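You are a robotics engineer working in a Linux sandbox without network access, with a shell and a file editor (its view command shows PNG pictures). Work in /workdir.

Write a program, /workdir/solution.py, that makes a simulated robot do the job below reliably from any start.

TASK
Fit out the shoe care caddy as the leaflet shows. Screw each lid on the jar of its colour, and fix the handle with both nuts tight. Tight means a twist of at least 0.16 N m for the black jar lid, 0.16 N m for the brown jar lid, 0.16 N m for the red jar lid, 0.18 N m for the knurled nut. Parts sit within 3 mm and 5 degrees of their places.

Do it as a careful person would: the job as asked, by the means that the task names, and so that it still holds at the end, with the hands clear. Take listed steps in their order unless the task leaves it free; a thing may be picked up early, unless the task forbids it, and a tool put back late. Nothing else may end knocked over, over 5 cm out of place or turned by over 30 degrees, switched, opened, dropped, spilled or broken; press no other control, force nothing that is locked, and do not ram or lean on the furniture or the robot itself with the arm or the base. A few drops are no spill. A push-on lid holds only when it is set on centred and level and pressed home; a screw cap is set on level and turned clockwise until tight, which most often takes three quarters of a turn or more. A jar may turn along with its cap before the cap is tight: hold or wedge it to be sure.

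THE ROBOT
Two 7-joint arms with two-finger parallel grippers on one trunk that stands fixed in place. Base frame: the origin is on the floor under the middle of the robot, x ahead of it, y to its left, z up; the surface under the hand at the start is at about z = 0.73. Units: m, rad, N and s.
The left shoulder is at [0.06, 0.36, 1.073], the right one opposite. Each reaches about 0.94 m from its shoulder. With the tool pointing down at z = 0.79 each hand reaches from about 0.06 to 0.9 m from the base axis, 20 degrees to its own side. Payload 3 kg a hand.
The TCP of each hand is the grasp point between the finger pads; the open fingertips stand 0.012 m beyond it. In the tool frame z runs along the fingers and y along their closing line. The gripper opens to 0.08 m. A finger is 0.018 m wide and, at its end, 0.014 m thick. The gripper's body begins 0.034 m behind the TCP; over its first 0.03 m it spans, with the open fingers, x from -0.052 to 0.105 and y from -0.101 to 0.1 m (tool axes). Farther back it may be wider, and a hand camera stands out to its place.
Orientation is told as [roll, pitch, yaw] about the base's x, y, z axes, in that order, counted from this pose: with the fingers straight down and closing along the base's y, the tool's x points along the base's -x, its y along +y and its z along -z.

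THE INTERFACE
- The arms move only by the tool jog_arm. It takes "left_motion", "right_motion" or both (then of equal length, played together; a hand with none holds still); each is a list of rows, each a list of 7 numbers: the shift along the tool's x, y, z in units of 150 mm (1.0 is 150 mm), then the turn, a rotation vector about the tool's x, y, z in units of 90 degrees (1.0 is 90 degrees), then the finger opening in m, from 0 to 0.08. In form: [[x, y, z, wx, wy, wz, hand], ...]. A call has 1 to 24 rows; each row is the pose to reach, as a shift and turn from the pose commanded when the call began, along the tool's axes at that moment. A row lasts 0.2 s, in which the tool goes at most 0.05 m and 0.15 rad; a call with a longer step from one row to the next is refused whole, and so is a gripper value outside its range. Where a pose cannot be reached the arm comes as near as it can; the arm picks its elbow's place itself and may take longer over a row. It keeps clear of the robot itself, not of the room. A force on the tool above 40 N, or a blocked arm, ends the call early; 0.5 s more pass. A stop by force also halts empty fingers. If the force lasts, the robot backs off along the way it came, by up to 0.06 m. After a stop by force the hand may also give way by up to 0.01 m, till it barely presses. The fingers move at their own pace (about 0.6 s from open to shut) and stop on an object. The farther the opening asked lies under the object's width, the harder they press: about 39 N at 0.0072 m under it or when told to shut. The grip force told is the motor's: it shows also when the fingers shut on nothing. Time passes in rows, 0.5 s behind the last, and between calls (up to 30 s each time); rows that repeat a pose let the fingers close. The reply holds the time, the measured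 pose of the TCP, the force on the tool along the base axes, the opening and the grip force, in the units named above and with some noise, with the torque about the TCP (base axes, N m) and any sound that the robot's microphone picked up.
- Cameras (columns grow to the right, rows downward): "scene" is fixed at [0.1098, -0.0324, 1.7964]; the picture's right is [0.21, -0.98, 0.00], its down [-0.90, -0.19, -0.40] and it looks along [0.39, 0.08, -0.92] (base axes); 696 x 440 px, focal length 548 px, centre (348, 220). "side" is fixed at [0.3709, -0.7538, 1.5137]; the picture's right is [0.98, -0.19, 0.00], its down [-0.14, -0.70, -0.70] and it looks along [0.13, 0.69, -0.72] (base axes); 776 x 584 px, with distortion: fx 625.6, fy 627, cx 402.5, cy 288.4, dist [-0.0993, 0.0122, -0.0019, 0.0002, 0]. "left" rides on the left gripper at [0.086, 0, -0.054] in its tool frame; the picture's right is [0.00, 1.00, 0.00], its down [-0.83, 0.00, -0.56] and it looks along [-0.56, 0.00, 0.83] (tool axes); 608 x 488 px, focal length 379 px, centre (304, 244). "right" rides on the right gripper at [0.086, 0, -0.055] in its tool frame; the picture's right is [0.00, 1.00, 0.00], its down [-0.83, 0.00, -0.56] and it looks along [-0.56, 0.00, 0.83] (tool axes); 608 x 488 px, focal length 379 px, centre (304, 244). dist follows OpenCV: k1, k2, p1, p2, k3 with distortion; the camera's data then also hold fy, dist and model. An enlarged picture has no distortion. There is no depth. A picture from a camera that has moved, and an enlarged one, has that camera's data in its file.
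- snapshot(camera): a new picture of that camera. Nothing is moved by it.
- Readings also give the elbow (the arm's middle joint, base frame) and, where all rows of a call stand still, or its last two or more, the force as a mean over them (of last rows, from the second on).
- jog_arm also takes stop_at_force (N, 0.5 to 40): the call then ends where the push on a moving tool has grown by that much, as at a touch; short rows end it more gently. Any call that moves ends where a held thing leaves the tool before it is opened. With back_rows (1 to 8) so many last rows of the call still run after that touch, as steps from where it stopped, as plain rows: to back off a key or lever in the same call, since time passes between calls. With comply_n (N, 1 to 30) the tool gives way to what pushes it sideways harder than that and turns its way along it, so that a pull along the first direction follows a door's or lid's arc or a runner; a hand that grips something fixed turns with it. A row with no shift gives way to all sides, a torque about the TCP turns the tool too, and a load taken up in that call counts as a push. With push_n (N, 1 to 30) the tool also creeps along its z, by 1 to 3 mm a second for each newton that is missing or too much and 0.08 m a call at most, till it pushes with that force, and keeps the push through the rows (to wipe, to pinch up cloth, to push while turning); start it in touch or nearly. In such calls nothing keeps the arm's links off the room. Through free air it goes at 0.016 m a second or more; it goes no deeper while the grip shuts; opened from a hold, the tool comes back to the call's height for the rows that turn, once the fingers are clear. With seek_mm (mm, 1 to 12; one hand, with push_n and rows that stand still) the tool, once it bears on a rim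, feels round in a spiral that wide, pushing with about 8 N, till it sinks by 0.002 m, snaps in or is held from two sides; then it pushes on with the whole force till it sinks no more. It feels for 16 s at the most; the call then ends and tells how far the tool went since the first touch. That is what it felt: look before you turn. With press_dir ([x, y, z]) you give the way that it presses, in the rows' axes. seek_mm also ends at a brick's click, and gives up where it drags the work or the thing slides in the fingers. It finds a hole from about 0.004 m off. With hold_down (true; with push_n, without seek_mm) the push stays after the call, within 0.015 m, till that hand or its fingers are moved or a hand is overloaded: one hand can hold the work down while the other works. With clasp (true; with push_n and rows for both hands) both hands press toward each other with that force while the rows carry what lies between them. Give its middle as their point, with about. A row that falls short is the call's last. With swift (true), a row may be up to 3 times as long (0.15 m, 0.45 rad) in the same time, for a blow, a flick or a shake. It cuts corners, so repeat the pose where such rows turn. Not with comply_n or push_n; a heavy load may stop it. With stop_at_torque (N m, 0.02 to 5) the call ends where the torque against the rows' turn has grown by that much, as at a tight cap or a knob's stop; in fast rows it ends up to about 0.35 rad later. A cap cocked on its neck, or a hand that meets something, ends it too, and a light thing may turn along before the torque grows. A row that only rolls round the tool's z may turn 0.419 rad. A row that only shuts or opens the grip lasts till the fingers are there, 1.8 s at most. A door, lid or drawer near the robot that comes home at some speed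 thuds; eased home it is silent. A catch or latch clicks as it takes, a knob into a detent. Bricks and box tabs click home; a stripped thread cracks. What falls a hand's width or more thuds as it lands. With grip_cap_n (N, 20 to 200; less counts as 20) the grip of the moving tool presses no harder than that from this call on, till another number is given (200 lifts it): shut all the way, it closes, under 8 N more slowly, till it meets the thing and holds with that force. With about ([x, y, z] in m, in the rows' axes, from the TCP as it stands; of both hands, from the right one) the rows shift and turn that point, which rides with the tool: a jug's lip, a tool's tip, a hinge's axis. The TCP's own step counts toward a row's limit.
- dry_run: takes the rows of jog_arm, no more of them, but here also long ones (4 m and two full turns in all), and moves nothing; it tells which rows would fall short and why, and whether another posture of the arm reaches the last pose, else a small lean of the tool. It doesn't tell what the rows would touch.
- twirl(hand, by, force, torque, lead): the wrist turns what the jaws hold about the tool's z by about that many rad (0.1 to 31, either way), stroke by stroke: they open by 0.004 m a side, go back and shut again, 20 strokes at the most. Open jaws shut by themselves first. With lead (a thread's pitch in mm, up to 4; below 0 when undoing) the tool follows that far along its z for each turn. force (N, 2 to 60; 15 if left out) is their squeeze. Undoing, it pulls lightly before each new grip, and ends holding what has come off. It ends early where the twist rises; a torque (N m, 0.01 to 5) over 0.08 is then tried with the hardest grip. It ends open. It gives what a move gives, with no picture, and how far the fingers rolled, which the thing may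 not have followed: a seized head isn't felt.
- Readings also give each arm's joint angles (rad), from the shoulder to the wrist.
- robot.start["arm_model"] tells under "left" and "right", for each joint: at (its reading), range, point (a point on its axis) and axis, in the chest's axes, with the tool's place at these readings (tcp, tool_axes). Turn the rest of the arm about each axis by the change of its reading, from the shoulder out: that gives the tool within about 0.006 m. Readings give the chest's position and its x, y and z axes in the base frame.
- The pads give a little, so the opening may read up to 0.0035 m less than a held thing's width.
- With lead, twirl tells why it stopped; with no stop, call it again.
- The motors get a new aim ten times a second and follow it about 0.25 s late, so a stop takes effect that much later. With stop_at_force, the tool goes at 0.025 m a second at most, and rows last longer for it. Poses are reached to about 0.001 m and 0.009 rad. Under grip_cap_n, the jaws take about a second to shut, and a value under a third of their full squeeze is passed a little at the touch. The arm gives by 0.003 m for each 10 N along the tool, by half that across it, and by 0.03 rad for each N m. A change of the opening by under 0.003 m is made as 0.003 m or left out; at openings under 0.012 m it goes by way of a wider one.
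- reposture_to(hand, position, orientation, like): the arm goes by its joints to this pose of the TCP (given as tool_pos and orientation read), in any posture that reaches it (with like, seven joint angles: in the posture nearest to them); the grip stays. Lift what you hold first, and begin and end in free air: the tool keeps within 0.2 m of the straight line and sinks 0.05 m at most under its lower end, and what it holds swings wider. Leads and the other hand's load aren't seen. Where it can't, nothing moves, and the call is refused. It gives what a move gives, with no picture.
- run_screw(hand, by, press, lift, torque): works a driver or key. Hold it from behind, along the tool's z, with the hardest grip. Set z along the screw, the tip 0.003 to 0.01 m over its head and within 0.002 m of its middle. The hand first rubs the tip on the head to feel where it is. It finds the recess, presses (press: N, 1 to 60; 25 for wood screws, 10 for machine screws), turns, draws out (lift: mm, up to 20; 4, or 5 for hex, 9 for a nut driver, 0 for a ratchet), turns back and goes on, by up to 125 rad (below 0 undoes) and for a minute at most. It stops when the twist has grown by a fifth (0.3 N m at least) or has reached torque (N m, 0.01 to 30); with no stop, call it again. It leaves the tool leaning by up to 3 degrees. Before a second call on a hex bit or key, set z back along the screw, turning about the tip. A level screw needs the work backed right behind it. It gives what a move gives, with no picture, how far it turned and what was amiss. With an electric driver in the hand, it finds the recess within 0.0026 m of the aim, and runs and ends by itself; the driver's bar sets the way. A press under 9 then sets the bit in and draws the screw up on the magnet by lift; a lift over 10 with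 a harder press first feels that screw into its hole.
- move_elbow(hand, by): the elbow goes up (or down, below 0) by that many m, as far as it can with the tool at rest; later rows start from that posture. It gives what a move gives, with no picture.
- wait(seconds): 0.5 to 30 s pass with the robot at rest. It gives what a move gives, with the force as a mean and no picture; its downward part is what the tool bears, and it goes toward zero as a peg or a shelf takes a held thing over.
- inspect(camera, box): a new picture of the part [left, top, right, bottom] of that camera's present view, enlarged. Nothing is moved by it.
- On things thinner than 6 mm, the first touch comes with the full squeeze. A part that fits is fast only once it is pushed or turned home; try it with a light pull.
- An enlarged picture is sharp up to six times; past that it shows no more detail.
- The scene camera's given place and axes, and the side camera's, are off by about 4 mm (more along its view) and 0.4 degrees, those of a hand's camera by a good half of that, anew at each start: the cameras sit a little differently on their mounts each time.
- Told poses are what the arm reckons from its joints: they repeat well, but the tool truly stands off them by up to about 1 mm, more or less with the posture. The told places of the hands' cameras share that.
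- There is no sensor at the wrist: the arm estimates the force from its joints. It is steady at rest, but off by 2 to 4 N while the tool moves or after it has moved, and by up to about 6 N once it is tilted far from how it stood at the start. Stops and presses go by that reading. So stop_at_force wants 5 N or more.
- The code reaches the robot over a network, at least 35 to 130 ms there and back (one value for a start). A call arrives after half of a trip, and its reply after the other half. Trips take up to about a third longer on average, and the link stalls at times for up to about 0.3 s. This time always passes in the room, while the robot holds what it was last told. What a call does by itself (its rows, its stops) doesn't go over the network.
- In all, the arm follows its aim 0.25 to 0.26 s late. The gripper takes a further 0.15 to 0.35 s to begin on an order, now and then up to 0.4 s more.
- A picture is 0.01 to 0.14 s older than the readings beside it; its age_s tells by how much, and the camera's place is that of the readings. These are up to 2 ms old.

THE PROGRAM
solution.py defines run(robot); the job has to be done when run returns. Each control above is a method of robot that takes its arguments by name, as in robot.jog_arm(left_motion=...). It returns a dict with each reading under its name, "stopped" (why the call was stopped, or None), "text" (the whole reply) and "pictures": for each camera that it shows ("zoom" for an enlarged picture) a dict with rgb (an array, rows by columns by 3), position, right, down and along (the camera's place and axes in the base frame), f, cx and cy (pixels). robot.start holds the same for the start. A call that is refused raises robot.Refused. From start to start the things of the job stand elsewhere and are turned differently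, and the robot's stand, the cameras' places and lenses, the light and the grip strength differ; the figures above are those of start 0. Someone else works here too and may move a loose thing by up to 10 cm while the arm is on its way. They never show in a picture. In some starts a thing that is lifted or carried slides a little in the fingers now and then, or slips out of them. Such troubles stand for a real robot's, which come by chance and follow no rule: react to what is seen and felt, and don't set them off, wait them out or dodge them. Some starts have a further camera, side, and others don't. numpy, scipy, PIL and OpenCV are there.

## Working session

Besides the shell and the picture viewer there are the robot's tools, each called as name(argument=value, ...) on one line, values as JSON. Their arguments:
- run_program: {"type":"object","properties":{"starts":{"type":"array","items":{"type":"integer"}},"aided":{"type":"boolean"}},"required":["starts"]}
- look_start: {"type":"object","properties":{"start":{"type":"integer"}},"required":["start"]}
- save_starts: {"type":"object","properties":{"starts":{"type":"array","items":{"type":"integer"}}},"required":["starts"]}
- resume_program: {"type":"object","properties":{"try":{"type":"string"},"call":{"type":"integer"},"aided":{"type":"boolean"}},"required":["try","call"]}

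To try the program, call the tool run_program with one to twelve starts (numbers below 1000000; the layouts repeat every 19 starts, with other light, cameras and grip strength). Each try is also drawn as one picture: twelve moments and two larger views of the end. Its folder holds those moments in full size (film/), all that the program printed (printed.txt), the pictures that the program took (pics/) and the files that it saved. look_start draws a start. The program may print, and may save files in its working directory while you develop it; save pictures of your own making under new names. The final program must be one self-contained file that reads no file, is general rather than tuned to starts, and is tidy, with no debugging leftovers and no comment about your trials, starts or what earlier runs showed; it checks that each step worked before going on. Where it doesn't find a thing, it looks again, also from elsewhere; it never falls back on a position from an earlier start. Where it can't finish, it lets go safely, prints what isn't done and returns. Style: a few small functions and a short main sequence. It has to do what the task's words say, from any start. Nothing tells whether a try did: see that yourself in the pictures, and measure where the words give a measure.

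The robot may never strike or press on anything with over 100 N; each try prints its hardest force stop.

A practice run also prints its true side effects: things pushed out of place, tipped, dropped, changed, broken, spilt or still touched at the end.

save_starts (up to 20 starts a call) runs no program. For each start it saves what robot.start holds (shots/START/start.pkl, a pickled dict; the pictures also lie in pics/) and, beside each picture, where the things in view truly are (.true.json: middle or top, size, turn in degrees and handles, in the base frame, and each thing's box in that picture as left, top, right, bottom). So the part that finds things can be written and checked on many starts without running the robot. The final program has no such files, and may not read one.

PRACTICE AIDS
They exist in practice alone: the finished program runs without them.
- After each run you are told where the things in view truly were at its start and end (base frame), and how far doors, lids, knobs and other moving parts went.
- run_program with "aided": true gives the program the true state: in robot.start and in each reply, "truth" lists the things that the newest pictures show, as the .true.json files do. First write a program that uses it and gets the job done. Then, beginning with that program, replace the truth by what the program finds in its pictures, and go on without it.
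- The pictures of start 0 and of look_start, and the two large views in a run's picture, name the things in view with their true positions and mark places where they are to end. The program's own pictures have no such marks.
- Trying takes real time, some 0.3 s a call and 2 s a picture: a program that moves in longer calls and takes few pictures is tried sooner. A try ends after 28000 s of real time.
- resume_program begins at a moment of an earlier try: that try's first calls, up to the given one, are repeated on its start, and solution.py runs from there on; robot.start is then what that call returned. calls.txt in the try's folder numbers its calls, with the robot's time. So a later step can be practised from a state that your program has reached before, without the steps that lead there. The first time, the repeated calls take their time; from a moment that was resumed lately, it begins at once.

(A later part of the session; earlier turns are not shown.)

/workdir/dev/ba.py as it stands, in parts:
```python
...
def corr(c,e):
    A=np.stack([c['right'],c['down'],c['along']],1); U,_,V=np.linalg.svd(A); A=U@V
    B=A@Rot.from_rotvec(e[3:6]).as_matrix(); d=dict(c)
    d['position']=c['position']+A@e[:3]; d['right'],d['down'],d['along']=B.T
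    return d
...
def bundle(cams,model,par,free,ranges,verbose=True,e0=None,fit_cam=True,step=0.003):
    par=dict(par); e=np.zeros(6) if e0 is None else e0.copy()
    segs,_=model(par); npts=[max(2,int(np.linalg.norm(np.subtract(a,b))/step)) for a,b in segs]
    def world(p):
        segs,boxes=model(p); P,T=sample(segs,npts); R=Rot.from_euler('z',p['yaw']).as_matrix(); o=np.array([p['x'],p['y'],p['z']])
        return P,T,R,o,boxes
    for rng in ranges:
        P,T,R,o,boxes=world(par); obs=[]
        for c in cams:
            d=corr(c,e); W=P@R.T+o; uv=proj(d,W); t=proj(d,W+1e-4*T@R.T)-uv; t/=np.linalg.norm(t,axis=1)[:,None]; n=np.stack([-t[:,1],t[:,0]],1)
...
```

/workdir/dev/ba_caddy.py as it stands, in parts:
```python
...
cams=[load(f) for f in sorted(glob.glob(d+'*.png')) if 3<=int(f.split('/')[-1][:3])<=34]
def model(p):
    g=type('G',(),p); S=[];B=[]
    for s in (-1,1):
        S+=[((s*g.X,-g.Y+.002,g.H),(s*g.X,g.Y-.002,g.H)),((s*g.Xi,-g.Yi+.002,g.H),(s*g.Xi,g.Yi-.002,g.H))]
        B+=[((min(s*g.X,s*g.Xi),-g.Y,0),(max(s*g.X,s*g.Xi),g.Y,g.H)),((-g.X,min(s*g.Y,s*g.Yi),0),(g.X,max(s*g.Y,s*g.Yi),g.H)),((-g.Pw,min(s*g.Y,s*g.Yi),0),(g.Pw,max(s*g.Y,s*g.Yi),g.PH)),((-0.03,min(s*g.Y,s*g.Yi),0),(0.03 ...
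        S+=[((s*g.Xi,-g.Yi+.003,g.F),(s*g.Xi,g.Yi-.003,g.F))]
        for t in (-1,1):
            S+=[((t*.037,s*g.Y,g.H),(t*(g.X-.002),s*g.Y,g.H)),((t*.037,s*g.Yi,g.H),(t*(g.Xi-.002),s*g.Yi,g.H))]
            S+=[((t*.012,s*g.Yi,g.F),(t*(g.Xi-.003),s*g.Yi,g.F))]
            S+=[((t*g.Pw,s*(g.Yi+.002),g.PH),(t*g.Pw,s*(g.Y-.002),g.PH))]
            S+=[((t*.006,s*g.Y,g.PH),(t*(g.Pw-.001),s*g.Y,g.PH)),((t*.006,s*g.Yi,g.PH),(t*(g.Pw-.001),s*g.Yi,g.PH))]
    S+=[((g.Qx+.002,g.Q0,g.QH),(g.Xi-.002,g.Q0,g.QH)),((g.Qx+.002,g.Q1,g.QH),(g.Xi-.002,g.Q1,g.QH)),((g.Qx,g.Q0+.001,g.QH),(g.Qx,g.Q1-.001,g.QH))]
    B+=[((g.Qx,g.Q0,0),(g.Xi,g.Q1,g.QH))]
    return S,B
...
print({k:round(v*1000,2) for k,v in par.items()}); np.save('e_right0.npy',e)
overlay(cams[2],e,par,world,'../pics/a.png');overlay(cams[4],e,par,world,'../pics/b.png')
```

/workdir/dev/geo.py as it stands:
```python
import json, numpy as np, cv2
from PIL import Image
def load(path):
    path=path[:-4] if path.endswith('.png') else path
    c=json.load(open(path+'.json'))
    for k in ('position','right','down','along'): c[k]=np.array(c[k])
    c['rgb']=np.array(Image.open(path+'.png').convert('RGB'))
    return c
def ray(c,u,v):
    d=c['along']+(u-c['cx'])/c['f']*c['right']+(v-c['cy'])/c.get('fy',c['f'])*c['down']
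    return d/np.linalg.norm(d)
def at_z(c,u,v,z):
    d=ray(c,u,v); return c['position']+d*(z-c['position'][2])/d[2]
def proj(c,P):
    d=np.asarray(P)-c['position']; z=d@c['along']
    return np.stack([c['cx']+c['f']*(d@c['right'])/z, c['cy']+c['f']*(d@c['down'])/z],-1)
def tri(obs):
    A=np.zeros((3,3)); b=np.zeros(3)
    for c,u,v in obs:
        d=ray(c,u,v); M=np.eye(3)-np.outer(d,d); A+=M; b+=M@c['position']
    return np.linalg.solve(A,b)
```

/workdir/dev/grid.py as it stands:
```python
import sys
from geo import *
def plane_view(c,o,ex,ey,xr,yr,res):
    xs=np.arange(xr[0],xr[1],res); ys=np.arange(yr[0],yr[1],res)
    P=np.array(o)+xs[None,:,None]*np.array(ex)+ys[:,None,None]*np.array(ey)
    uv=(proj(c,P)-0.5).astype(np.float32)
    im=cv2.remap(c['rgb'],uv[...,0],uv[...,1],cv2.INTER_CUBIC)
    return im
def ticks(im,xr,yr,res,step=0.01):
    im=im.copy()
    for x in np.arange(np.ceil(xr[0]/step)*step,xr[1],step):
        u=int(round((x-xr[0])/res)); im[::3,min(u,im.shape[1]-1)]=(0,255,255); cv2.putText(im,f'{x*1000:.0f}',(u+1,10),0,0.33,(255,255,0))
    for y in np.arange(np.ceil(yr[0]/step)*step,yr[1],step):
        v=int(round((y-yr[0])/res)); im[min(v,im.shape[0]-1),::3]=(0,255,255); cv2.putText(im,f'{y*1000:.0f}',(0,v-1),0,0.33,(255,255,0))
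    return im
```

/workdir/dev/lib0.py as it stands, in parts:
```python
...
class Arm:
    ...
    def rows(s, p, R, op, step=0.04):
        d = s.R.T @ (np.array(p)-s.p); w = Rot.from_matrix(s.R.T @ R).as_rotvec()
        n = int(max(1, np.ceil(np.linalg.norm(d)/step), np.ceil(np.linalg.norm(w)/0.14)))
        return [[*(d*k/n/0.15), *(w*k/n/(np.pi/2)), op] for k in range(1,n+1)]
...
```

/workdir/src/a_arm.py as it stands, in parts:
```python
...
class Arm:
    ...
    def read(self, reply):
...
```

run_program(starts=[0,1,5,10], aided=true)

```text
start 0: the program ran to its end; ended at 129 s after 104 calls; force stops 0; side effects: none; picture: runs/005_start0/film.png
truly, at the start (base frame, m): long divider middle [0.441, -0.009, 0.763], turned -90.0 degrees; short divider middle [0.473, -0.214, 0.763], turned -90.0 degrees; short divider middle [0.473, -0.256, 0.763], turned -90.0 degrees; short divider middle [0.473, -0.298, 0.763], turned -90.0 degrees; black cream jar middle [0.621, 0.393, 0.763], turned 10.0 degrees; black cream dauber middle [0.388, -0.234, 0.789], turned -90.0 degrees; brown cream jar middle [0.527, 0.347, 0.766], turned -124.0 degrees; brown cream dauber middle [0.388, -0.289, 0.789], turned -90.0 degrees; red cream jar middle [0.375, 0.398, 0.762], turned -29.0 degrees; red cream dauber middle [0.388, -0.344, 0.789], turned -90.0 degrees; dauber block middle [0.558, -0.254, 0.763], turned -90.0 degrees; shine sponge middle [0.724, -0.301, 0.754], turned 131.0 degrees; horsehair brush middle [0.591, -0.391, 0.763], turned -175.0 degrees; caddy handle middle [0.385, -0.009, 0.748], turned -90.0 degrees; black jar lid middle [0.655, 0.239, 0.748], turned -113.0 degrees; brown jar lid middle [0.538, 0.236, 0.748], turned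 -90.0 degrees
truly, at the end (base frame, m): long divider middle [0.441, -0.009, 0.763], turned -90.0 degrees; short divider middle [0.473, -0.214, 0.763], turned -90.0 degrees; short divider middle [0.473, -0.256, 0.763], turned -90.0 degrees; short divider middle [0.473, -0.298, 0.763], turned -90.0 degrees; black cream jar middle [0.621, 0.393, 0.763], turned 10.0 degrees; black cream dauber middle [0.388, -0.234, 0.789], turned -90.0 degrees; brown cream jar middle [0.527, 0.347, 0.766], turned -124.0 degrees; brown cream dauber middle [0.388, -0.289, 0.789], turned -90.0 degrees; red cream jar middle [0.375, 0.398, 0.762], turned -29.0 degrees; red cream dauber middle [0.388, -0.344, 0.789], turned -90.0 degrees; dauber block middle [0.558, -0.254, 0.763], turned -90.0 degrees; shine sponge middle [0.724, -0.301, 0.754], turned 131.0 degrees; horsehair brush middle [0.591, -0.391, 0.763], turned -175.0 degrees; caddy handle middle [0.385, -0.009, 0.748], turned -90.0 degrees; black jar lid middle [0.655, 0.239, 0.748], turned -113.0 degrees; brown jar lid middle [0.538, 0.236, 0.748], turned -90.0 degrees
one
    [-0.0002 -0.0005 -0.0001] [ 0.     0.    -0.002]
left swing 1.8 [ 0.0004  0.0003 -0.0002] [-0.09  0.    0.09 -0.   -0.02  0.    0.01] None
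    [ 0.0003  0.0002 -0.0001] [0.0006 0.0021 0.002 ]
left swing 3.7 [ 0.     -0.0004 -0.0006] [ 0.06 -0.   -0.06  0.    0.01 -0.   -0.01] None
    [ 0.     -0.0003 -0.0005] [-0.0002 -0.0028 -0.002 ]
left swing 2.0 [ 0.0002 -0.0003  0.0005] [ 0. -0. -0.  0. -0.  0. -0.] None
    [ 0.0002 -0.0002  0.0001] [0. 0. 0.]
left swing 1.3 [0.0002 0.0001 0.0004] [ 0. -0. -0. -0.  0.  0. -0.] None
    [0.0002 0.     0.0004] [-0.002  0.     0.   ]
left swing 1.9 [ 0.0002 -0.0008  0.    ] [ 0.05  0.   -0.05 -0.    0.01  0.   -0.01] None
    [ 0.0002 -0.0007  0.    ] [0. 0. 0.]
left swing 2.3 [-0.0002  0.0007  0.0002] [-0.04 -0.    0.05  0.   -0.02 -0.    0.01] None
    [-0.0004  0.0008 -0.0001] [0.    0.    0.002]
left swing 2.6 [ 0.0002 -0.0004  0.0001] [-0.01  0.    0.02 -0.   -0.01  0.    0.  ] None
    [ 0.0002 -0.0004  0.    ] [-0.0018  0.001  -0.001 ]
left swing 2.8 [-0.0006 -0.0003 -0.0002] [-0.04 -0.    0.04  0.   -0.02  0.    0.02] None
    [-0.0003 -0.0005  0.    ] [0.    0.    0.003]
left swing 2.1 [ 0.0002 -0.0012  0.    ] [-0.01  0.    0.01 -0.   -0.    0.    0.  ] None
    [ 0.0001 -0.001  -0.0004] [0.    0.    0.003]
left swing 3.6 [ 0.0001  0.     -0.0002] [ 0.02  0.   -0.02 -0.    0.    0.   -0.  ] None
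    [ 0.     -0.0001 -0.0002] [ 0.004 -0.     0.002]
clock: 110.7
left_tool_pos: [0.599, -0.0091, 0.9998]
left_orientation: [-0.004, 0.0, 3.142]
left_force: [0.8, 1.0, -1.2]
left_mean force: [0.73, 1.02, -1.18]
left_wrist_torque: [-0.13, 0.28, -0.01]
left_opening: 0.0799
left_finger_force: 0.1
left_joint angles: [0.621, 0.382, -0.023, 1.733, 0.005, 1.028, -2.545]
left_elbow: [0.2188, 0.248, 1.3351]
right_tool_pos: [0.45, -0.3599, 1.1]
right_orientation: [0.004, 0.005, 0.0]
right_force: [0.8, -1.1, 0.4]
right_mean force: [0.75, -1.14, 0.4]
right_wrist_torque: [0.09, -0.06, -0.07]
right_opening: 0.0795
right_finger_force: 0.3
right_joint angles: [0.014, -0.506, -0.014, 2.499, -0.003, 1.155, 0.003]
right_elbow: [-0.0211, -0.362, 1.3892]
chest position: [-0.0, 0.0002, 1.0733]
chest axes: [[1.0, 0.0, 0.0], [0.0, 1.0, 0.0], [0.0, 0.0, 1.0]]
left swing 4.5 [0.0001 0.0006 0.0004] [ 0.03 -0.   -0.03  0.    0.01 -0.   -0.01] None
    [0.0001 0.0006 0.0003] [-0.0033 -0.003  -0.0018]
left swing 2.3 [-0.0001  0.0006  0.0005] [ 0.01  0.   -0.01 -0.   -0.01  0.01  0.01] None
    [0.0001 0.0004 0.0004] [-0.     0.004  0.003]

start 1: the program ran to its end; ended at 122 s after 104 calls; force stops 0; side effects: none; picture: runs/005_start1/film.png
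truly, at the start (base frame, m): long divider middle [0.441, -0.059, 0.763], turned -90.0 degrees; short divider middle [0.473, -0.264, 0.763], turned -90.0 degrees; short divider middle [0.473, -0.306, 0.763], turned -90.0 degrees; short divider middle [0.473, -0.348, 0.763], turned -90.0 degrees; black cream jar middle [0.63, 0.348, 0.761], turned -96.0 degrees; black cream dauber middle [0.388, -0.284, 0.789], turned -90.0 degrees; brown cream jar middle [0.538, 0.286, 0.766], turned -90.0 degrees; brown cream dauber middle [0.388, -0.339, 0.789], turned -90.0 degrees; red cream jar middle [0.436, 0.271, 0.766], turned -80.0 degrees; red cream dauber middle [0.388, -0.394, 0.789], turned -90.0 degrees; dauber block middle [0.558, -0.304, 0.763], turned -90.0 degrees; shine sponge middle [0.701, -0.067, 0.76], turned 63.0 degrees; horsehair brush middle [0.573, -0.411, 0.763], turned 0.0 degrees; caddy handle middle [0.385, -0.059, 0.748], turned -90.0 degrees; black jar lid middle [0.667, 0.205, 0.748], turned -173.0 degrees; brown jar lid middle [0.528, 0.159, 0.748], turned -105.0 degrees
truly, at the end (base frame, m): long divider middle [0.441, -0.059, 0.763], turned -90.0 degrees; short divider middle [0.473, -0.264, 0.763], turned -90.0 degrees; short divider middle [0.473, -0.306, 0.763], turned -90.0 degrees; short divider middle [0.473, -0.348, 0.763], turned -90.0 degrees; black cream jar middle [0.63, 0.348, 0.761], turned -96.0 degrees; black cream dauber middle [0.388, -0.284, 0.789], turned -90.0 degrees; brown cream jar middle [0.538, 0.286, 0.766], turned -90.0 degrees; brown cream dauber middle [0.388, -0.339, 0.789], turned -90.0 degrees; red cream jar middle [0.436, 0.271, 0.766], turned -80.0 degrees; red cream dauber middle [0.388, -0.394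, 0.789], turned -90.0 degrees; dauber block middle [0.558, -0.304, 0.763], turned -90.0 degrees; shine sponge middle [0.701, -0.067, 0.76], turned 63.0 degrees; horsehair brush middle [0.573, -0.411, 0.763], turned 0.0 degrees; caddy handle middle [0.385, -0.059, 0.748], turned -90.0 degrees; black jar lid middle [0.667, 0.205, 0.748], turned -173.0 degrees; brown jar lid middle [0.528, 0.159, 0.748], turned -105.0 degrees
1.8 [0.0006 0.0001 0.0001] [ 0.    0.   -0.01 -0.    0.    0.   -0.  ] None
    [ 0.0004 -0.0001  0.0001] [0.002  0.0003 0.004 ]
left swing 3.7 [-0.0005  0.0004  0.    ] [ 0. -0. -0.  0. -0. -0. -0.] None
    [-0.0004  0.0004 -0.0001] [ 0.0035 -0.001  -0.003 ]
left swing 1.7 [ 0.0004  0.0006 -0.0003] [-0.07  0.    0.07  0.   -0.01  0.    0.01] None
    [0.0004 0.0003 0.    ] [-0.002  0.002  0.004]
left swing 1.4 [ 0.      0.0002 -0.0001] [-0.01 -0.    0.    0.    0.   -0.    0.  ] None
    [0.     0.0001 0.0002] [-0.002  0.002  0.004]
left swing 1.1 [ 0.0003 -0.      0.0001] [ 0.03  0.   -0.03 -0.    0.01 -0.   -0.01] None
    [ 0.0003 -0.0001  0.    ] [-0.002  0.001  0.004]
left swing 1.6 [ 0.0006 -0.0005  0.0002] [-0.    0.    0.   -0.01  0.    0.01  0.  ] None
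    [ 0.0004 -0.0003  0.0002] [-0.002  0.002  0.003]
left swing 1.7 [-0.0001  0.0004  0.0002] [-0.02 -0.    0.04  0.01 -0.02 -0.01  0.01] None
    [0.0002 0.0003 0.0001] [ 0.0035 -0.003  -0.0019]
left swing 2.8 [-0.0003  0.     -0.0001] [-0.03  0.    0.03  0.   -0.02  0.    0.01] None
    [-0.0002  0.     -0.0001] [-0.     0.003  0.001]
left swing 1.9 [ 0.0002 -0.0009 -0.0003] [-0.01  0.    0.01 -0.   -0.    0.    0.  ] None
    [ 0.0003 -0.0008 -0.0004] [-0.     0.002  0.001]
left swing 3.5 [-0.0001  0.0004 -0.0006] [-0.05  0.    0.05 -0.   -0.03  0.    0.02] None
    [-0.0001  0.0004 -0.0005] [0.001 0.002 0.001]
clock: 103.9
left_tool_pos: [0.5989, -0.0586, 0.9995]
left_orientation: [-0.001, -0.002, 3.141]
left_force: [0.8, -0.1, 0.4]
left_mean force: [0.82, -0.04, 0.51]
left_wrist_torque: [0.17, 0.0, 0.01]
left_opening: 0.08
left_finger_force: 0.0
left_joint angles: [0.616, 0.476, 0.054, 1.588, -0.028, 1.08, -2.464]
left_elbow: [0.235, 0.23, 1.3163]
right_tool_pos: [0.4498, -0.3599, 1.1]
right_orientation: [0.0, 0.002, 0.0]
right_force: [-0.7, 1.8, 1.6]
right_mean force: [-0.66, 1.77, 1.61]
right_wrist_torque: [-0.3, -0.19, 0.15]
right_opening: 0.0798
right_finger_force: 0.1
right_joint angles: [0.003, -0.51, -0.003, 2.501, -0.002, 1.15, 0.002]
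right_elbow: [-0.022, -0.361, 1.3891]
chest position: [0.0001, 0.0001, 1.0731]
chest axes: [[1.0, 0.0, 0.0], [0.0, 1.0, 0.0], [0.0, 0.0, 1.0]]
head pan, tilt: [-0.087, 0.911]
left swing 4.4 [ 0.     -0.0002  0.0006] [ 0.03 -0.   -0.03  0.    0.01  0.   -0.  ] None
    [ 0.0001 -0.0002  0.0005] [ 0.0025 -0.002   0.0023]
left swing 2.1 [0.0003 0.0004 0.0002] [ 0.01  0.   -0.01 -0.   -0.01  0.    0.01] None
    [0.0005 0.0003 0.0002] [-0.     0.003  0.002]

start 5: the program ran to its end; ended at 122 s after 104 calls; force stops 0; side effects: none; picture: runs/005_start5/film.png
truly, at the start (base frame, m): long divider middle [0.391, 0.041, 0.763], turned -90.0 degrees; short divider middle [0.423, -0.164, 0.763], turned -90.0 degrees; short divider middle [0.423, -0.206, 0.763], turned -90.0 degrees; short divider middle [0.423, -0.248, 0.763], turned -90.0 degrees; black cream jar middle [0.64, 0.364, 0.761], turned 17.0 degrees; black cream dauber middle [0.338, -0.184, 0.789], turned -90.0 degrees; brown cream jar middle [0.53, 0.4, 0.766], turned -108.0 degrees; brown cream dauber middle [0.338, -0.239, 0.789], turned -90.0 degrees; red cream jar middle [0.398, 0.386, 0.766], turned -90.0 degrees; red cream dauber middle [0.338, -0.294, 0.789], turned -90.0 degrees; dauber block middle [0.616, -0.314, 0.763], turned 173.0 degrees; shine sponge middle [0.64, -0.228, 0.762], turned 136.0 degrees; horsehair brush middle [0.445, -0.321, 0.763], turned 172.0 degrees; caddy handle middle [0.335, 0.041, 0.748], turned -90.0 degrees; black jar lid middle [0.614, 0.27, 0.748], turned -169.0 degrees; brown jar lid middle [0.488, 0.286, 0.748], turned -90.0 degrees
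truly, at the end (base frame, m): long divider middle [0.391, 0.041, 0.763], turned -90.0 degrees; short divider middle [0.423, -0.164, 0.763], turned -90.0 degrees; short divider middle [0.423, -0.206, 0.763], turned -90.0 degrees; short divider middle [0.423, -0.248, 0.763], turned -90.0 degrees; black cream jar middle [0.64, 0.364, 0.761], turned 17.0 degrees; black cream dauber middle [0.338, -0.184, 0.789], turned -90.0 degrees; brown cream jar middle [0.53, 0.4, 0.766], turned -108.0 degrees; brown cream dauber middle [0.338, -0.239, 0.789], turned -90.0 degrees; red cream jar middle [0.398, 0.386, 0.766], turned -90.0 degrees; red cream dauber middle [0.338, -0.294, 0.789], turned -90.0 degrees; dauber block middle [0.616, -0.314, 0.763], turned 173.0 degrees; shine sponge middle [0.64, -0.228, 0.762], turned 136.0 degrees; horsehair brush middle [0.445, -0.321, 0.763], turned 172.0 degrees; caddy handle middle [0.335, 0.041, 0.748], turned -90.0 degrees; black jar lid middle [0.614, 0.27, 0.748], turned -169.0 degrees; brown jar lid middle [0.488, 0.286, 0.748], turned -90.0 degrees
0.0004 -0.0002] [-0.0015  0.0013  0.002 ]
left swing 1.8 [-0.0001  0.0002 -0.0002] [-0.09  0.    0.09 -0.    0.    0.   -0.  ] None
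    [-0.0001  0.     -0.0001] [-0.0003  0.002  -0.002 ]
left swing 3.7 [ 0.0002 -0.0001  0.    ] [-0.11  0.    0.11  0.   -0.01 -0.    0.  ] None
    [ 0.0002 -0.0001  0.    ] [ 0.001  -0.0043 -0.    ]
left swing 1.7 [-0.0001 -0.0002  0.0005] [-0. -0.  0.  0. -0. -0.  0.] None
    [-0.0001 -0.0001  0.0001] [-0.004 -0.002  0.003]
left swing 1.4 [0.0002 0.0002 0.0004] [-0. -0.  0.  0.  0. -0.  0.] None
    [0.0002 0.0001 0.0001] [-0.004 -0.002  0.003]
left swing 1.2 [0.0004 0.0004 0.0002] [ 0.07  0.   -0.07  0.   -0.   -0.    0.  ] None
    [ 0.      0.0001 -0.0001] [0.    0.    0.002]
left swing 2.3 [0.0003 0.0009 0.0001] [-0.07 -0.    0.07  0.   -0.02 -0.    0.02] None
    [0.0003 0.0009 0.    ] [0.    0.    0.002]
left swing 2.6 [ 0.0001 -0.0002  0.0004] [-0.03 -0.    0.04  0.   -0.01 -0.01  0.01] None
    [ 0.0001 -0.0003  0.0004] [ 0.0018 -0.003   0.002 ]
left swing 2.8 [-0.0001  0.0002 -0.0005] [-0.02  0.    0.02  0.   -0.01 -0.    0.  ] None
    [ 0.0002  0.     -0.0002] [0.    0.    0.003]
left swing 2.1 [-0.0002  0.0002 -0.0002] [ 0.04  0.   -0.04  0.   -0.   -0.    0.  ] None
    [-0.0002  0.0002 -0.0002] [0.    0.    0.003]
left swing 3.5 [ 0.0001  0.0002 -0.0005] [-0.09  0.    0.09 -0.   -0.02  0.01  0.02] None
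    [ 0.0001  0.0001 -0.0005] [ 0.005  0.003 -0.002]
clock: 103.4
left_tool_pos: [0.5491, 0.0411, 0.9995]
left_orientation: [-0.005, -0.003, 3.138]
left_force: [0.3, 1.4, 0.7]
left_mean force: [0.23, 1.36, 0.72]
left_wrist_torque: [0.0, 0.04, -0.25]
left_opening: 0.08
left_finger_force: 0.1
left_joint angles: [0.489, 0.185, 0.093, 2.023, -0.024, 0.941, -2.55]
left_elbow: [0.179, 0.2879, 1.369]
right_tool_pos: [0.4501, -0.3602, 1.0999]
right_orientation: [0.0, 0.004, 0.0]
right_force: [0.1, 1.7, 0.5]
right_mean force: [-0.01, 1.7, 0.46]
right_wrist_torque: [-0.15, 0.11, -0.16]
right_opening: 0.0796
right_finger_force: 0.0
right_joint angles: [0.0, -0.508, -0.002, 2.501, 0.0, 1.152, 0.0]
right_elbow: [-0.0209, -0.36, 1.389]
chest position: [0.0001, -0.0001, 1.0728]
chest axes: [[1.0, 0.0, 0.0], [0.0, 1.0, 0.0], [0.0, 0.0, 1.0]]
left swing 4.4 [-0.0006  0.     -0.0001] [ 0.05 -0.   -0.05  0.    0.01 -0.   -0.01] None
    [-0.0006 -0.0001 -0.0001] [-0.0041 -0.002  -0.0012]
left swing 2.7 [-0.0003  0.0001 -0.0002] [ 0.01  0.   -0.01 -0.   -0.01  0.    0.  ] None
    [-0.0003  0.0001 -0.0002] [ 0.002  0.001 -0.   ]

start 10: the program ran to its end; ended at 129 s after 104 calls; force stops 0; side effects: none; picture: runs/005_start10/film.png
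truly, at the start (base frame, m): long divider middle [0.491, -0.059, 0.763], turned -90.0 degrees; short divider middle [0.523, -0.264, 0.763], turned -90.0 degrees; short divider middle [0.523, -0.306, 0.763], turned -90.0 degrees; short divider middle [0.523, -0.348, 0.763], turned -90.0 degrees; black cream jar middle [0.745, 0.303, 0.761], turned 34.0 degrees; black cream dauber middle [0.438, -0.284, 0.789], turned -90.0 degrees; brown cream jar middle [0.591, 0.325, 0.766], turned -50.0 degrees; brown cream dauber middle [0.438, -0.339, 0.789], turned -90.0 degrees; red cream jar middle [0.5, 0.305, 0.766], turned 76.0 degrees; red cream dauber middle [0.438, -0.394, 0.789], turned -90.0 degrees; dauber block middle [0.777, -0.069, 0.752], turned -151.0 degrees; shine sponge middle [0.749, -0.295, 0.76], turned 7.0 degrees; horsehair brush middle [0.652, -0.406, 0.763], turned -6.0 degrees; caddy handle middle [0.435, -0.059, 0.748], turned -90.0 degrees; black jar lid middle [0.709, 0.152, 0.748], turned -113.0 degrees; brown jar lid middle [0.588, 0.186, 0.748], turned -90.0 degrees
truly, at the end (base frame, m): long divider middle [0.491, -0.059, 0.763], turned -90.0 degrees; short divider middle [0.523, -0.264, 0.763], turned -90.0 degrees; short divider middle [0.523, -0.306, 0.763], turned -90.0 degrees; short divider middle [0.523, -0.348, 0.763], turned -90.0 degrees; black cream jar middle [0.745, 0.303, 0.761], turned 34.0 degrees; black cream dauber middle [0.438, -0.284, 0.789], turned -90.0 degrees; brown cream jar middle [0.591, 0.325, 0.766], turned -50.0 degrees; brown cream dauber middle [0.438, -0.339, 0.789], turned -90.0 degrees; red cream jar middle [0.5, 0.305, 0.766], turned 76.0 degrees; red cream dauber middle [0.438, -0.394, 0.789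], turned -90.0 degrees; dauber block middle [0.777, -0.069, 0.752], turned -151.0 degrees; shine sponge middle [0.749, -0.295, 0.76], turned 7.0 degrees; horsehair brush middle [0.652, -0.406, 0.763], turned -6.0 degrees; caddy handle middle [0.435, -0.059, 0.748], turned -90.0 degrees; black jar lid middle [0.709, 0.152, 0.748], turned -113.0 degrees; brown jar lid middle [0.588, 0.186, 0.748], turned -90.0 degrees
.    0.01] None
    [0.0004 0.0012 0.0001] [-0.0013 -0.0015  0.002 ]
left swing 2.6 [ 0.     -0.0004  0.0003] [-0.02  0.    0.03 -0.   -0.01  0.    0.01] None
    [ 0.0001 -0.0003  0.0002] [0.    0.    0.002]
left swing 3.7 [0.0002 0.0001 0.0003] [ 0.01  0.   -0.01  0.    0.   -0.   -0.  ] None
    [0.0005 0.0001 0.0002] [ 0.0013 -0.0015  0.    ]
left swing 1.8 [0.     0.0005 0.0007] [-0.02 -0.    0.02 -0.   -0.01  0.    0.  ] None
    [ 0.      0.0003 -0.0002] [0. 0. 0.]
left swing 1.5 [0.0004 0.0002 0.0002] [-0.02 -0.    0.02 -0.   -0.01  0.    0.01] None
    [0.0001 0.     0.0001] [0. 0. 0.]
left swing 1.3 [ 0.0004 -0.     -0.0003] [ 0.01 -0.   -0.01  0.    0.   -0.01 -0.  ] None
    [ 0.0002 -0.0001  0.0001] [ 0.    -0.002  0.   ]
left swing 1.9 [ 0.0001 -0.0004  0.    ] [-0.01  0.    0.02  0.   -0.01 -0.    0.01] None
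    [ 0.0001 -0.0003  0.    ] [0. 0. 0.]
left swing 2.4 [0.0002 0.     0.0001] [-0.01  0.03  0.02 -0.06 -0.01  0.03  0.01] None
    [ 0.     -0.0002  0.0003] [0.0018 0.001  0.002 ]
left swing 2.9 [0.     0.0003 0.0001] [-0.03 -0.    0.03  0.   -0.02 -0.    0.  ] None
    [0.0001 0.0002 0.    ] [-0.004  0.002 -0.002]
left swing 1.4 [-0.0003  0.0006  0.    ] [-0.02 -0.    0.02  0.   -0.   -0.    0.  ] None
    [-0.0002  0.0006  0.    ] [-0.002  0.002 -0.002]
left swing 3.0 [-0.0002  0.0002  0.0001] [-0.03 -0.    0.04  0.   -0.02 -0.    0.01] None
    [-0.0003  0.0001  0.0002] [-0.001  0.002  0.002]
clock: 109.4
left_tool_pos: [0.6487, -0.0589, 1.0002]
left_orientation: [0.001, -0.002, 3.142]
left_force: [1.0, 1.6, 1.1]
left_mean force: [1.07, 1.7, 1.05]
left_wrist_torque: [-0.27, 0.16, 0.04]
left_opening: 0.08
left_finger_force: 0.2
left_joint angles: [0.59, 0.614, 0.038, 1.365, -0.021, 1.162, -2.513]
left_elbow: [0.2661, 0.2192, 1.284]
right_tool_pos: [0.4498, -0.3594, 1.0998]
right_orientation: [0.0, 0.0, -0.004]
right_force: [0.7, -0.1, 0.8]
right_mean force: [0.62, -0.07, 0.83]
right_wrist_torque: [-0.01, 0.0, 0.04]
right_opening: 0.0798
right_finger_force: 0.0
right_joint angles: [0.009, -0.51, -0.007, 2.505, -0.003, 1.148, 0.009]
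right_elbow: [-0.0219, -0.3609, 1.3891]
chest position: [0.0, -0.0001, 1.073]
chest axes: [[1.0, 0.0, 0.0], [0.0, 1.0, 0.0], [0.0, 0.0, 1.0]]
left swing 4.6 [ 0.0002 -0.0004  0.0004] [ 0.01  0.   -0.01 -0.    0.    0.   -0.  ] None
    [ 0.0003 -0.0004  0.0003] [0.    0.002 0.   ]
left swing 2.4 [-0.0003  0.0002 -0.0001] [ 0.  0. -0. -0.  0.  0.  0.] None
    [-0.0003  0.0001  0.    ] [-0.003  0.002  0.   ]
```

```bash
cd /workdir; ls runs runs/*start1 ; head -60 runs/*_start1/printed.txt
```

```text
runs:
002_start0
003_start0
004_start0
005_start0
005_start1
005_start10
005_start5

runs/005_start1:
cal.pkl
calls.txt
film
film.png
pics
printed.txt
solution.py
left swing 2.1 [ 0.0009 -0.0012 -0.0001] [ 0.02  0.   -0.01 -0.   -0.    0.    0.  ] None
    [ 0.0007 -0.0011 -0.0001] [-0.003  0.003 -0.004]
right swing 4.6 [-0.0003  0.0006  0.0002] [-0.16  0.    0.16 -0.   -0.02  0.    0.01] None
    [-0.0001 -0.0004  0.0003] [0. 0. 0.]
right swing 1.8 [0.0001 0.0002 0.    ] [-0.04  0.    0.04 -0.   -0.    0.    0.  ] None
    [0.0004 0.0001 0.0001] [ 0.0001  0.0014 -0.002 ]
right swing 1.8 [0.0003 0.0002 0.0001] [-0.07  0.    0.08 -0.   -0.01  0.01  0.01] None
    [0.0003 0.0002 0.0001] [-0.0013  0.0043 -0.004 ]
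right swing 3.6 [ 0.0003 -0.0001  0.0001] [-0.02  0.    0.02  0.   -0.   -0.    0.  ] None
    [ 0.0003 -0.0002  0.    ] [-0.0013 -0.0015  0.002 ]
right swing 1.7 [ 0.0001 -0.0002 -0.0001] [-0.04  0.    0.04 -0.   -0.    0.   -0.  ] None
    [ 0.0002 -0.0003  0.    ] [-0.004  0.    -0.002]
right swing 1.3 [-0.0001  0.0008 -0.0003] [-0.03  0.    0.04 -0.   -0.01  0.    0.01] None
    [-0.0002  0.0006 -0.0001] [0. 0. 0.]
right swing 1.0 [-0.0005 -0.0004 -0.0003] [ 0.02 -0.   -0.02  0.    0.   -0.01 -0.  ] None
    [-0.0002 -0.0002  0.0001] [ 0.     0.    -0.002]
right swing 2.1 [ 0.0001 -0.0012  0.0005] [-0.02 -0.    0.02  0.   -0.01 -0.    0.  ] None
    [-0.0001 -0.0012  0.0004] [ 0.     0.    -0.002]
right swing 1.8 [ 0.0005 -0.0014 -0.0002] [-0. -0.  0.  0. -0. -0.  0.] None
    [ 0.0002 -0.0012 -0.0002] [0.    0.001 0.   ]
right swing 3.5 [-0.0002 -0.0002  0.0001] [-0.02  0.    0.02 -0.   -0.01  0.    0.01] None
    [-0.0002 -0.0002  0.0001] [-0.002  0.002 -0.001]
right swing 1.3 [ 0.0001 -0.0002 -0.0001] [ 0.03  0.   -0.03 -0.    0.    0.    0.  ] None
    [ 0.0001 -0.0002  0.    ] [-0.002  0.002 -0.001]
right swing 2.8 [ 0.0001  0.0004 -0.0004] [-0.02  0.    0.02 -0.   -0.01 -0.    0.  ] None
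    [ 0.0001  0.0001 -0.0003] [-0.     -0.002   0.0012]
clock: 43.5
left_tool_pos: [0.4505, 0.3295, 1.0997]
left_orientation: [-0.003, 0.003, -0.004]
left_force: [1.9, 0.6, 1.2]
left_mean force: [1.89, 0.64, 1.2]
left_wrist_torque: [0.06, 0.17, 0.22]
left_opening: 0.08
left_finger_force: 0.0
left_joint angles: [0.091, -0.503, -0.012, 2.498, -0.003, 1.15, 0.079]
left_elbow: [-0.0189, 0.3679, 1.39]
right_tool_pos: [0.5991, -0.0589, 0.9997]
right_orientation: [0.0, 0.002, -3.142]
right_force: [-2.1, 0.4, 2.0]
right_mean force: [-2.15, 0.38, 2.04]
right_wrist_torque: [-0.12, -0.28, 0.12]
right_opening: 0.08
right_finger_force: 0.1
right_joint angles: [0.487, 0.276, 0.023, 1.892, -0.009, 0.97, -2.627]
right_elbow: [0.205, -0.2811, 1.3551]
chest position: [0.0001, 0.0001, 1.0731]
chest axes: [[1.0, 0.0, 0.0], [0.0, 1.0, 0.0], [0.0, 0.0, 1.0]]
head pan, tilt: [-0.087, 0.911]
right swing 4.5 [ 0.      0.0002 -0.0003] [ 0.01  0.   -0.01 -0.    0.    0.   -0.  ] None
    [-0.0001  0.0002 -0.0002] [0.0008 0.001  0.0024]
right swing 2.0 [-0.0002  0.0002 -0.0004] [ 0.  0. -0. -0. -0. -0.  0.] None
    [-0.0001  0.0004  0.    ] [0.    0.002 0.   ]
left swing 60.3 [0.0003 0.0005 0.0007] [-0.03 -0.    0.03 -0.   -0.01  0.    0.01] None
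    [0.0003 0.0005 0.0007] [0.004 0.    0.001]
left swing 2.5 [-0.0003 -0.0002  0.0005] [-0.04 -0.    0.04 -0.   -0.01  0.    0.01] None
    [-0.0003 -0.0002  0.0004] [ 0.0028  0.0002 -0.    ]
left swing 1.8 [0.0006 0.0001 0.0001] [ 0.    0.   -0.01 -0.    0.    0.   -0.  ] None
    [ 0.0004 -0.0001  0.0001] [0.002  0.0003 0.004 ]
left swing 3.7 [-0.0005  0.0004  0.    ] [ 0. -0. -0.  0. -0. -0. -0.] None
    [-0.0004  0.0004 -0.0001] [ 0.0035 -0.001  -0.003 ]
```

```bash
cd /workdir/dev; cat > ba_caddy2.py <<'EOF'
from ba import *
import pickle
src=open('ba_caddy.py').read(); exec(src[src.index('def model'):src.index('par=dict')])
out={}
for s in (0,1,5,10):
    log,truth=pickle.load(open(f'../runs/005_start{s}/cal.pkl','rb'))
    ld=truth[0]['centre']
    for side in ('right','left'):
        cams=[l[2] for l in log if l[0]==side and l[1]=='caddy']
        par=dict(x=ld[0]+.128,y=ld[1],z=.741,yaw=0,X=.072,Y=.1535,Xi=.063,Yi=.137,H=.039,F=.007,Pw=.016,PH=.118,Qx=.007,Q0=.031,Q1=.036,QH=.038)
        p,e,world=bundle(cams,model,par,['x','y','yaw'],[0.006,0.004,0.003],verbose=False,step=0.005)
        free=[k for k in par if k!='z']
        p,e,world=bundle(cams,model,p,free,[0.002,0.0012,0.001],e0=e,verbose=False,step=0.005)
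        p,e,world=bundle(cams,model,p,free,[0.001],e0=e,verbose=True,step=0.005)
        p['x']-=ld[0]; p['y']-=ld[1]
        print('\n',s,side,' '.join(f'{k}={v*1000:.2f}' for k,v in p.items()))
        out[s,side]=e
pickle.dump(out,open('e_cal.pkl','wb'))
EOF
time python3 ba_caddy2.py
```

```text
0.001 n 4250 med 0.26 e [-0.8084  0.9287  2.7503  1.4331 -1.4027 -1.2259]
382 0.21; 342 0.28; 318 0.23; 338 0.31; 383 0.15; 356 0.19; 301 0.3; 324 0.28; 439 0.34; 287 0.27; 394 0.33; 380 0.26; 
 0 right x=127.67 y=-0.59 z=741.00 yaw=-0.56 X=71.13 Y=151.11 Xi=62.56 Yi=135.29 H=40.51 F=7.80 Pw=15.07 PH=118.74 Qx=7.19 Q0=30.74 Q1=35.21 QH=40.08
0.001 n 4247 med 0.261 e [ 0.4859 -1.1318 -0.3466 -4.3565 -1.5931 -2.2808]
376 0.19; 324 0.3; 320 0.18; 324 0.22; 388 0.17; 362 0.18; 303 0.3; 319 0.2; 437 0.35; 294 0.49; 409 0.5; 385 0.35; 
 0 left x=127.90 y=-0.17 z=741.00 yaw=0.01 X=71.13 Y=151.13 Xi=62.54 Yi=135.29 H=41.04 F=8.33 Pw=15.03 PH=119.13 Qx=7.38 Q0=30.89 Q1=35.13 QH=40.37
0.001 n 4301 med 0.253 e [-1.3175 -0.9969  2.1601  2.8235  3.814   3.4632]
381 0.17; 344 0.28; 330 0.26; 343 0.25; 387 0.19; 358 0.31; 303 0.27; 322 0.3; 437 0.24; 297 0.28; 406 0.39; 387 0.21; 
 1 right x=126.78 y=0.20 z=741.00 yaw=0.20 X=71.18 Y=151.29 Xi=62.69 Yi=135.51 H=39.31 F=6.11 Pw=15.06 PH=117.46 Qx=7.25 Q0=30.88 Q1=35.18 QH=38.83
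0.001 n 4294 med 0.245 e [ 0.5196 -1.8564  1.5341 -3.2697 -2.3533 -0.1373]
380 0.26; 335 0.24; 323 0.18; 333 0.21; 385 0.11; 350 0.23; 309 0.23; 320 0.26; 445 0.32; 309 0.58; 410 0.49; 389 0.21; 
 1 left x=126.06 y=0.02 z=741.00 yaw=0.89 X=71.10 Y=151.19 Xi=62.58 Yi=135.34 H=40.02 F=7.09 Pw=15.06 PH=118.13 Qx=7.41 Q0=30.91 Q1=35.05 QH=39.06
0.001 n 4181 med 0.254 e [ 1.435   0.3588 -0.5714 -2.3503  2.0044 -1.1972]
378 0.28; 334 0.24; 273 0.22; 337 0.21; 384 0.23; 362 0.18; 300 0.32; 322 0.2; 442 0.33; 293 0.32; 390 0.28; 360 0.26; 
 5 right x=127.00 y=0.03 z=741.00 yaw=0.43 X=71.32 Y=151.27 Xi=62.54 Yi=135.38 H=40.27 F=8.00 Pw=15.12 PH=118.62 Qx=7.29 Q0=30.71 Q1=35.37 QH=39.79
0.001 n 4317 med 0.239 e [ 0.5876  0.003  -0.2549  2.3047 -0.914   2.8289]
382 0.18; 342 0.26; 326 0.19; 343 0.19; 390 0.16; 363 0.17; 306 0.24; 334 0.24; 445 0.29; 306 0.39; 409 0.27; 365 0.52; 
 5 left x=127.57 y=-0.92 z=741.00 yaw=-0.59 X=71.25 Y=151.15 Xi=62.56 Yi=135.30 H=41.18 F=8.67 Pw=15.03 PH=119.41 Qx=7.27 Q0=30.89 Q1=35.25 QH=40.42
0.001 n 4265 med 0.229 e [-0.361  -1.0165 -1.231  -0.5274 -4.7081 -5.239 ]
381 0.16; 343 0.21; 325 0.28; 345 0.23; 386 0.16; 359 0.21; 303 0.24; 337 0.26; 440 0.34; 264 0.16; 395 0.36; 381 0.22; 
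 10 right x=126.82 y=0.81 z=741.00 yaw=1.28 X=71.06 Y=151.06 Xi=62.63 Yi=135.25 H=40.83 F=7.86 Pw=15.05 PH=119.01 Qx=7.35 Q0=30.78 Q1=35.13 QH=40.17
0.001 n 4299 med 0.24 e [-0.5349  0.0053 -2.9158 -0.1062  1.4983 -0.0546]
374 0.16; 346 0.28; 329 0.25; 346 0.2; 390 0.2; 359 0.26; 309 0.34; 332 0.16; 439 0.34; 300 0.24; 402 0.25; 367 0.32; 
 10 left x=126.85 y=0.28 z=741.00 yaw=-0.54 X=71.17 Y=151.05 Xi=62.48 Yi=135.13 H=42.08 F=9.71 Pw=15.11 PH=120.18 Qx=7.27 Q0=30.82 Q1=35.10 QH=41.34
real	0m6.898s
user	0m13.321s
sys	0m0.120s
```

```bash
cd /workdir/dev; cat > ba_caddy3.py <<'EOF'
from ba import *
import pickle
src=open('ba_caddy.py').read(); exec(src[src.index('def model'):src.index('par=dict')])
E=pickle.load(open('e_cal.pkl','rb'))
for s in (0,5):
    log,truth=pickle.load(open(f'../runs/005_start{s}/cal.pkl','rb'))
    ld=truth[0]['centre']
    for side in ('right','left'):
        cams=[l[2] for l in log if l[0]==side and l[1]=='caddy']
        par=dict(x=ld[0]+.127,y=ld[1],z=.7412,yaw=0,X=.07125,Y=.15125,Xi=.0626,Yi=.1355,H=.040,F=.008,Pw=.01505,PH=.118,Qx=.0073,Q0=.0308,Q1=.0352,QH=.0395)
        p,e,world=bundle(cams,model,par,['x','y','z','yaw'],[0.002,0.0012,0.001],e0=E[s,side],verbose=False,step=0.005)
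        print(s,side,e*1000)
        for c in cams:
            q,_,_=bundle([c],model,p,['x','y','z','yaw'],[0.0012,0.001],e0=e,fit_cam=False,verbose=False,step=0.003)
            print('   ',np.array([q['x']-ld[0]-.127,q['y']-ld[1],q['z']-.741,q['yaw']]).round(5)*1000)
EOF
time python3 ba_caddy3.py
```

```text
0 right [-0.8182  0.6625  2.573   0.7285 -1.3948 -1.1326]
    [ 0.7  -0.69  0.19 -0.99]
    [ 0.69 -0.34  0.19 -1.17]
    [ 0.63 -0.71  0.27 -1.46]
    [ 0.83 -0.6   0.45  0.13]
    [ 0.74 -0.51  0.09 -1.13]
    [ 0.68 -0.57  0.12 -0.83]
    [ 0.58 -0.45  0.14 -0.15]
    [ 0.64 -0.67  0.26 -0.05]
    [ 0.66 -0.83  0.33 -0.12]
    [ 0.76 -0.88  0.6  -0.39]
    [ 0.61 -0.42  0.42 -0.07]
    [ 0.52 -0.51 -0.1  -1.44]
0 left [ 0.4721 -1.3873 -0.5452 -5.0377 -1.5016 -2.4167]
    [ 0.97 -0.15  0.53  0.01]
    [ 1.22 -0.23  0.63  0.44]
    [ 0.94 -0.15  0.78  0.29]
    [ 0.99  0.15  0.58 -0.88]
    [ 1.01  0.06  0.65 -0.21]
    [ 0.87 -0.11  0.75  0.07]
    [ 0.89  0.02  0.98 -0.17]
    [ 0.81 -0.16  0.78  0.64]
    [ 0.89 -0.32  0.87  1.26]
    [ 0.8   0.26  1.2  -0.52]
    [ 0.71 -0.06  1.05 -0.81]
    [ 0.94 -0.33  0.36 -0.09]
5 right [ 1.4127  0.2807 -0.5936 -2.584   2.0882 -1.1577]
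    [0.25 0.21 0.1  0.74]
    [-0.07  0.17  0.13  0.27]
    [ 0.04  0.06  0.18 -0.47]
    [-0.    0.1   0.07  0.74]
    [ 0.11 -0.26 -0.02  0.81]
    [-0.12 -0.09  0.35  0.13]
    [-0.08  0.02  0.37  0.26]
    [-0.03  0.17  0.13  0.74]
    [-0.09 -0.01  0.54  0.51]
    [ 0.03 -0.15  0.47 -0.15]
    [-0.1   0.15  0.13  1.13]
    [-0.2  -0.04 -0.2  -0.15]
5 left [ 0.5754 -0.1391 -0.3493  1.8473 -0.8158  2.7446]
    [ 0.53 -0.8   0.95 -0.25]
    [ 0.81 -0.96  1.   -0.52]
    [ 0.52 -0.93  1.31 -0.62]
    [ 0.56 -0.84  0.95 -0.28]
    [ 0.81 -0.79  0.84 -0.03]
    [ 0.56 -0.96  1.04 -0.37]
    [ 0.48 -0.65  1.31 -0.8 ]
    [ 0.6  -0.81  0.78 -0.1 ]
    [ 0.59 -0.95  1.03  0.04]
    [ 0.48 -0.5   1.34 -1.6 ]
    [ 0.5  -0.92  0.75 -0.98]
    [ 0.5  -1.06  0.39 -0.89]
real	0m5.949s
user	0m7.163s
sys	0m0.123s
```

```bash
cd /workdir/dev; cat > fing.py <<'EOF'
from ba import *
from grid import *
import pickle
src=open('ba_caddy.py').read(); exec(src[src.index('def model'):src.index('par=dict')])
E=pickle.load(open('e_cal.pkl','rb')); rows=[]
for s in (0,1,5,10):
    log,truth=pickle.load(open(f'../runs/005_start{s}/cal.pkl','rb')); ld=truth[0]['centre']; row=[]
    for side in ('right','left'):
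        cams=[l[2] for l in log if l[0]==side and l[1]=='caddy']
        par=dict(x=ld[0]+.127,y=ld[1],z=.7412,yaw=0,X=.07125,Y=.15125,Xi=.0626,Yi=.1355,H=.040,F=.008,Pw=.01505,PH=.118,Qx=.0073,Q0=.0308,Q1=.0352,QH=.0395)
        p,e,world=bundle(cams,model,par,['x','y','z','yaw'],[0.002,0.0012,0.001],e0=E[s,side],verbose=False,step=0.005)
        l=[l for l in log if l[0]==side and l[1]=='fingers'][-1]; c=corr(l[2],e); T=l[3]
        xr,yr=(-.026,.026),(-.018,.012)
        im=plane_view(c,T[:3,3]+.009*T[:3,0],T[:3,1],-T[:3,2],xr,yr,.00008); im=(255*(im/255.)**0.5).astype(np.uint8)
        row.append(ticks(im,xr,yr,.00008,.004))
        if s==0 and side=='right':
            ims=[]
            for f in ('004','005'):
                cc=corr(load(f'../runs/004_start0/pics/{f}_zoom'),e); q,_,_=bundle([cc],model,p,['x','y','z','yaw'],[0.003,0.0012,0.001],fit_cam=False,verbose=False)
                R=Rot.from_euler('z',q['yaw']).as_matrix(); o=np.array([q['x'],q['y'],q['z']+.038])
                for xr,yr in ((((-.08,.01),(-.075,-.05)),((-.155,-.11),(-.01,.015))) if f=='004' else (((-.01,.08),(-.075,-.05)),((.11,.155),(-.01,.015)))):
                    im=plane_view(cc,o,R[:,1],R[:,0],xr,yr,.0001); ims.append(ticks((255*(im/255.)**0.5).astype(np.uint8),xr,yr,.0001,.004))
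            Image.fromarray(np.vstack([np.hstack(ims[:2])[:,:1349],np.hstack(ims[2:])[:,:1349]])).save('../pics/b.png')
    rows.append(np.hstack(row))
Image.fromarray(np.vstack(rows)).save('../pics/a.png')
EOF
python3 fing.py
```

```text
(no output)
```

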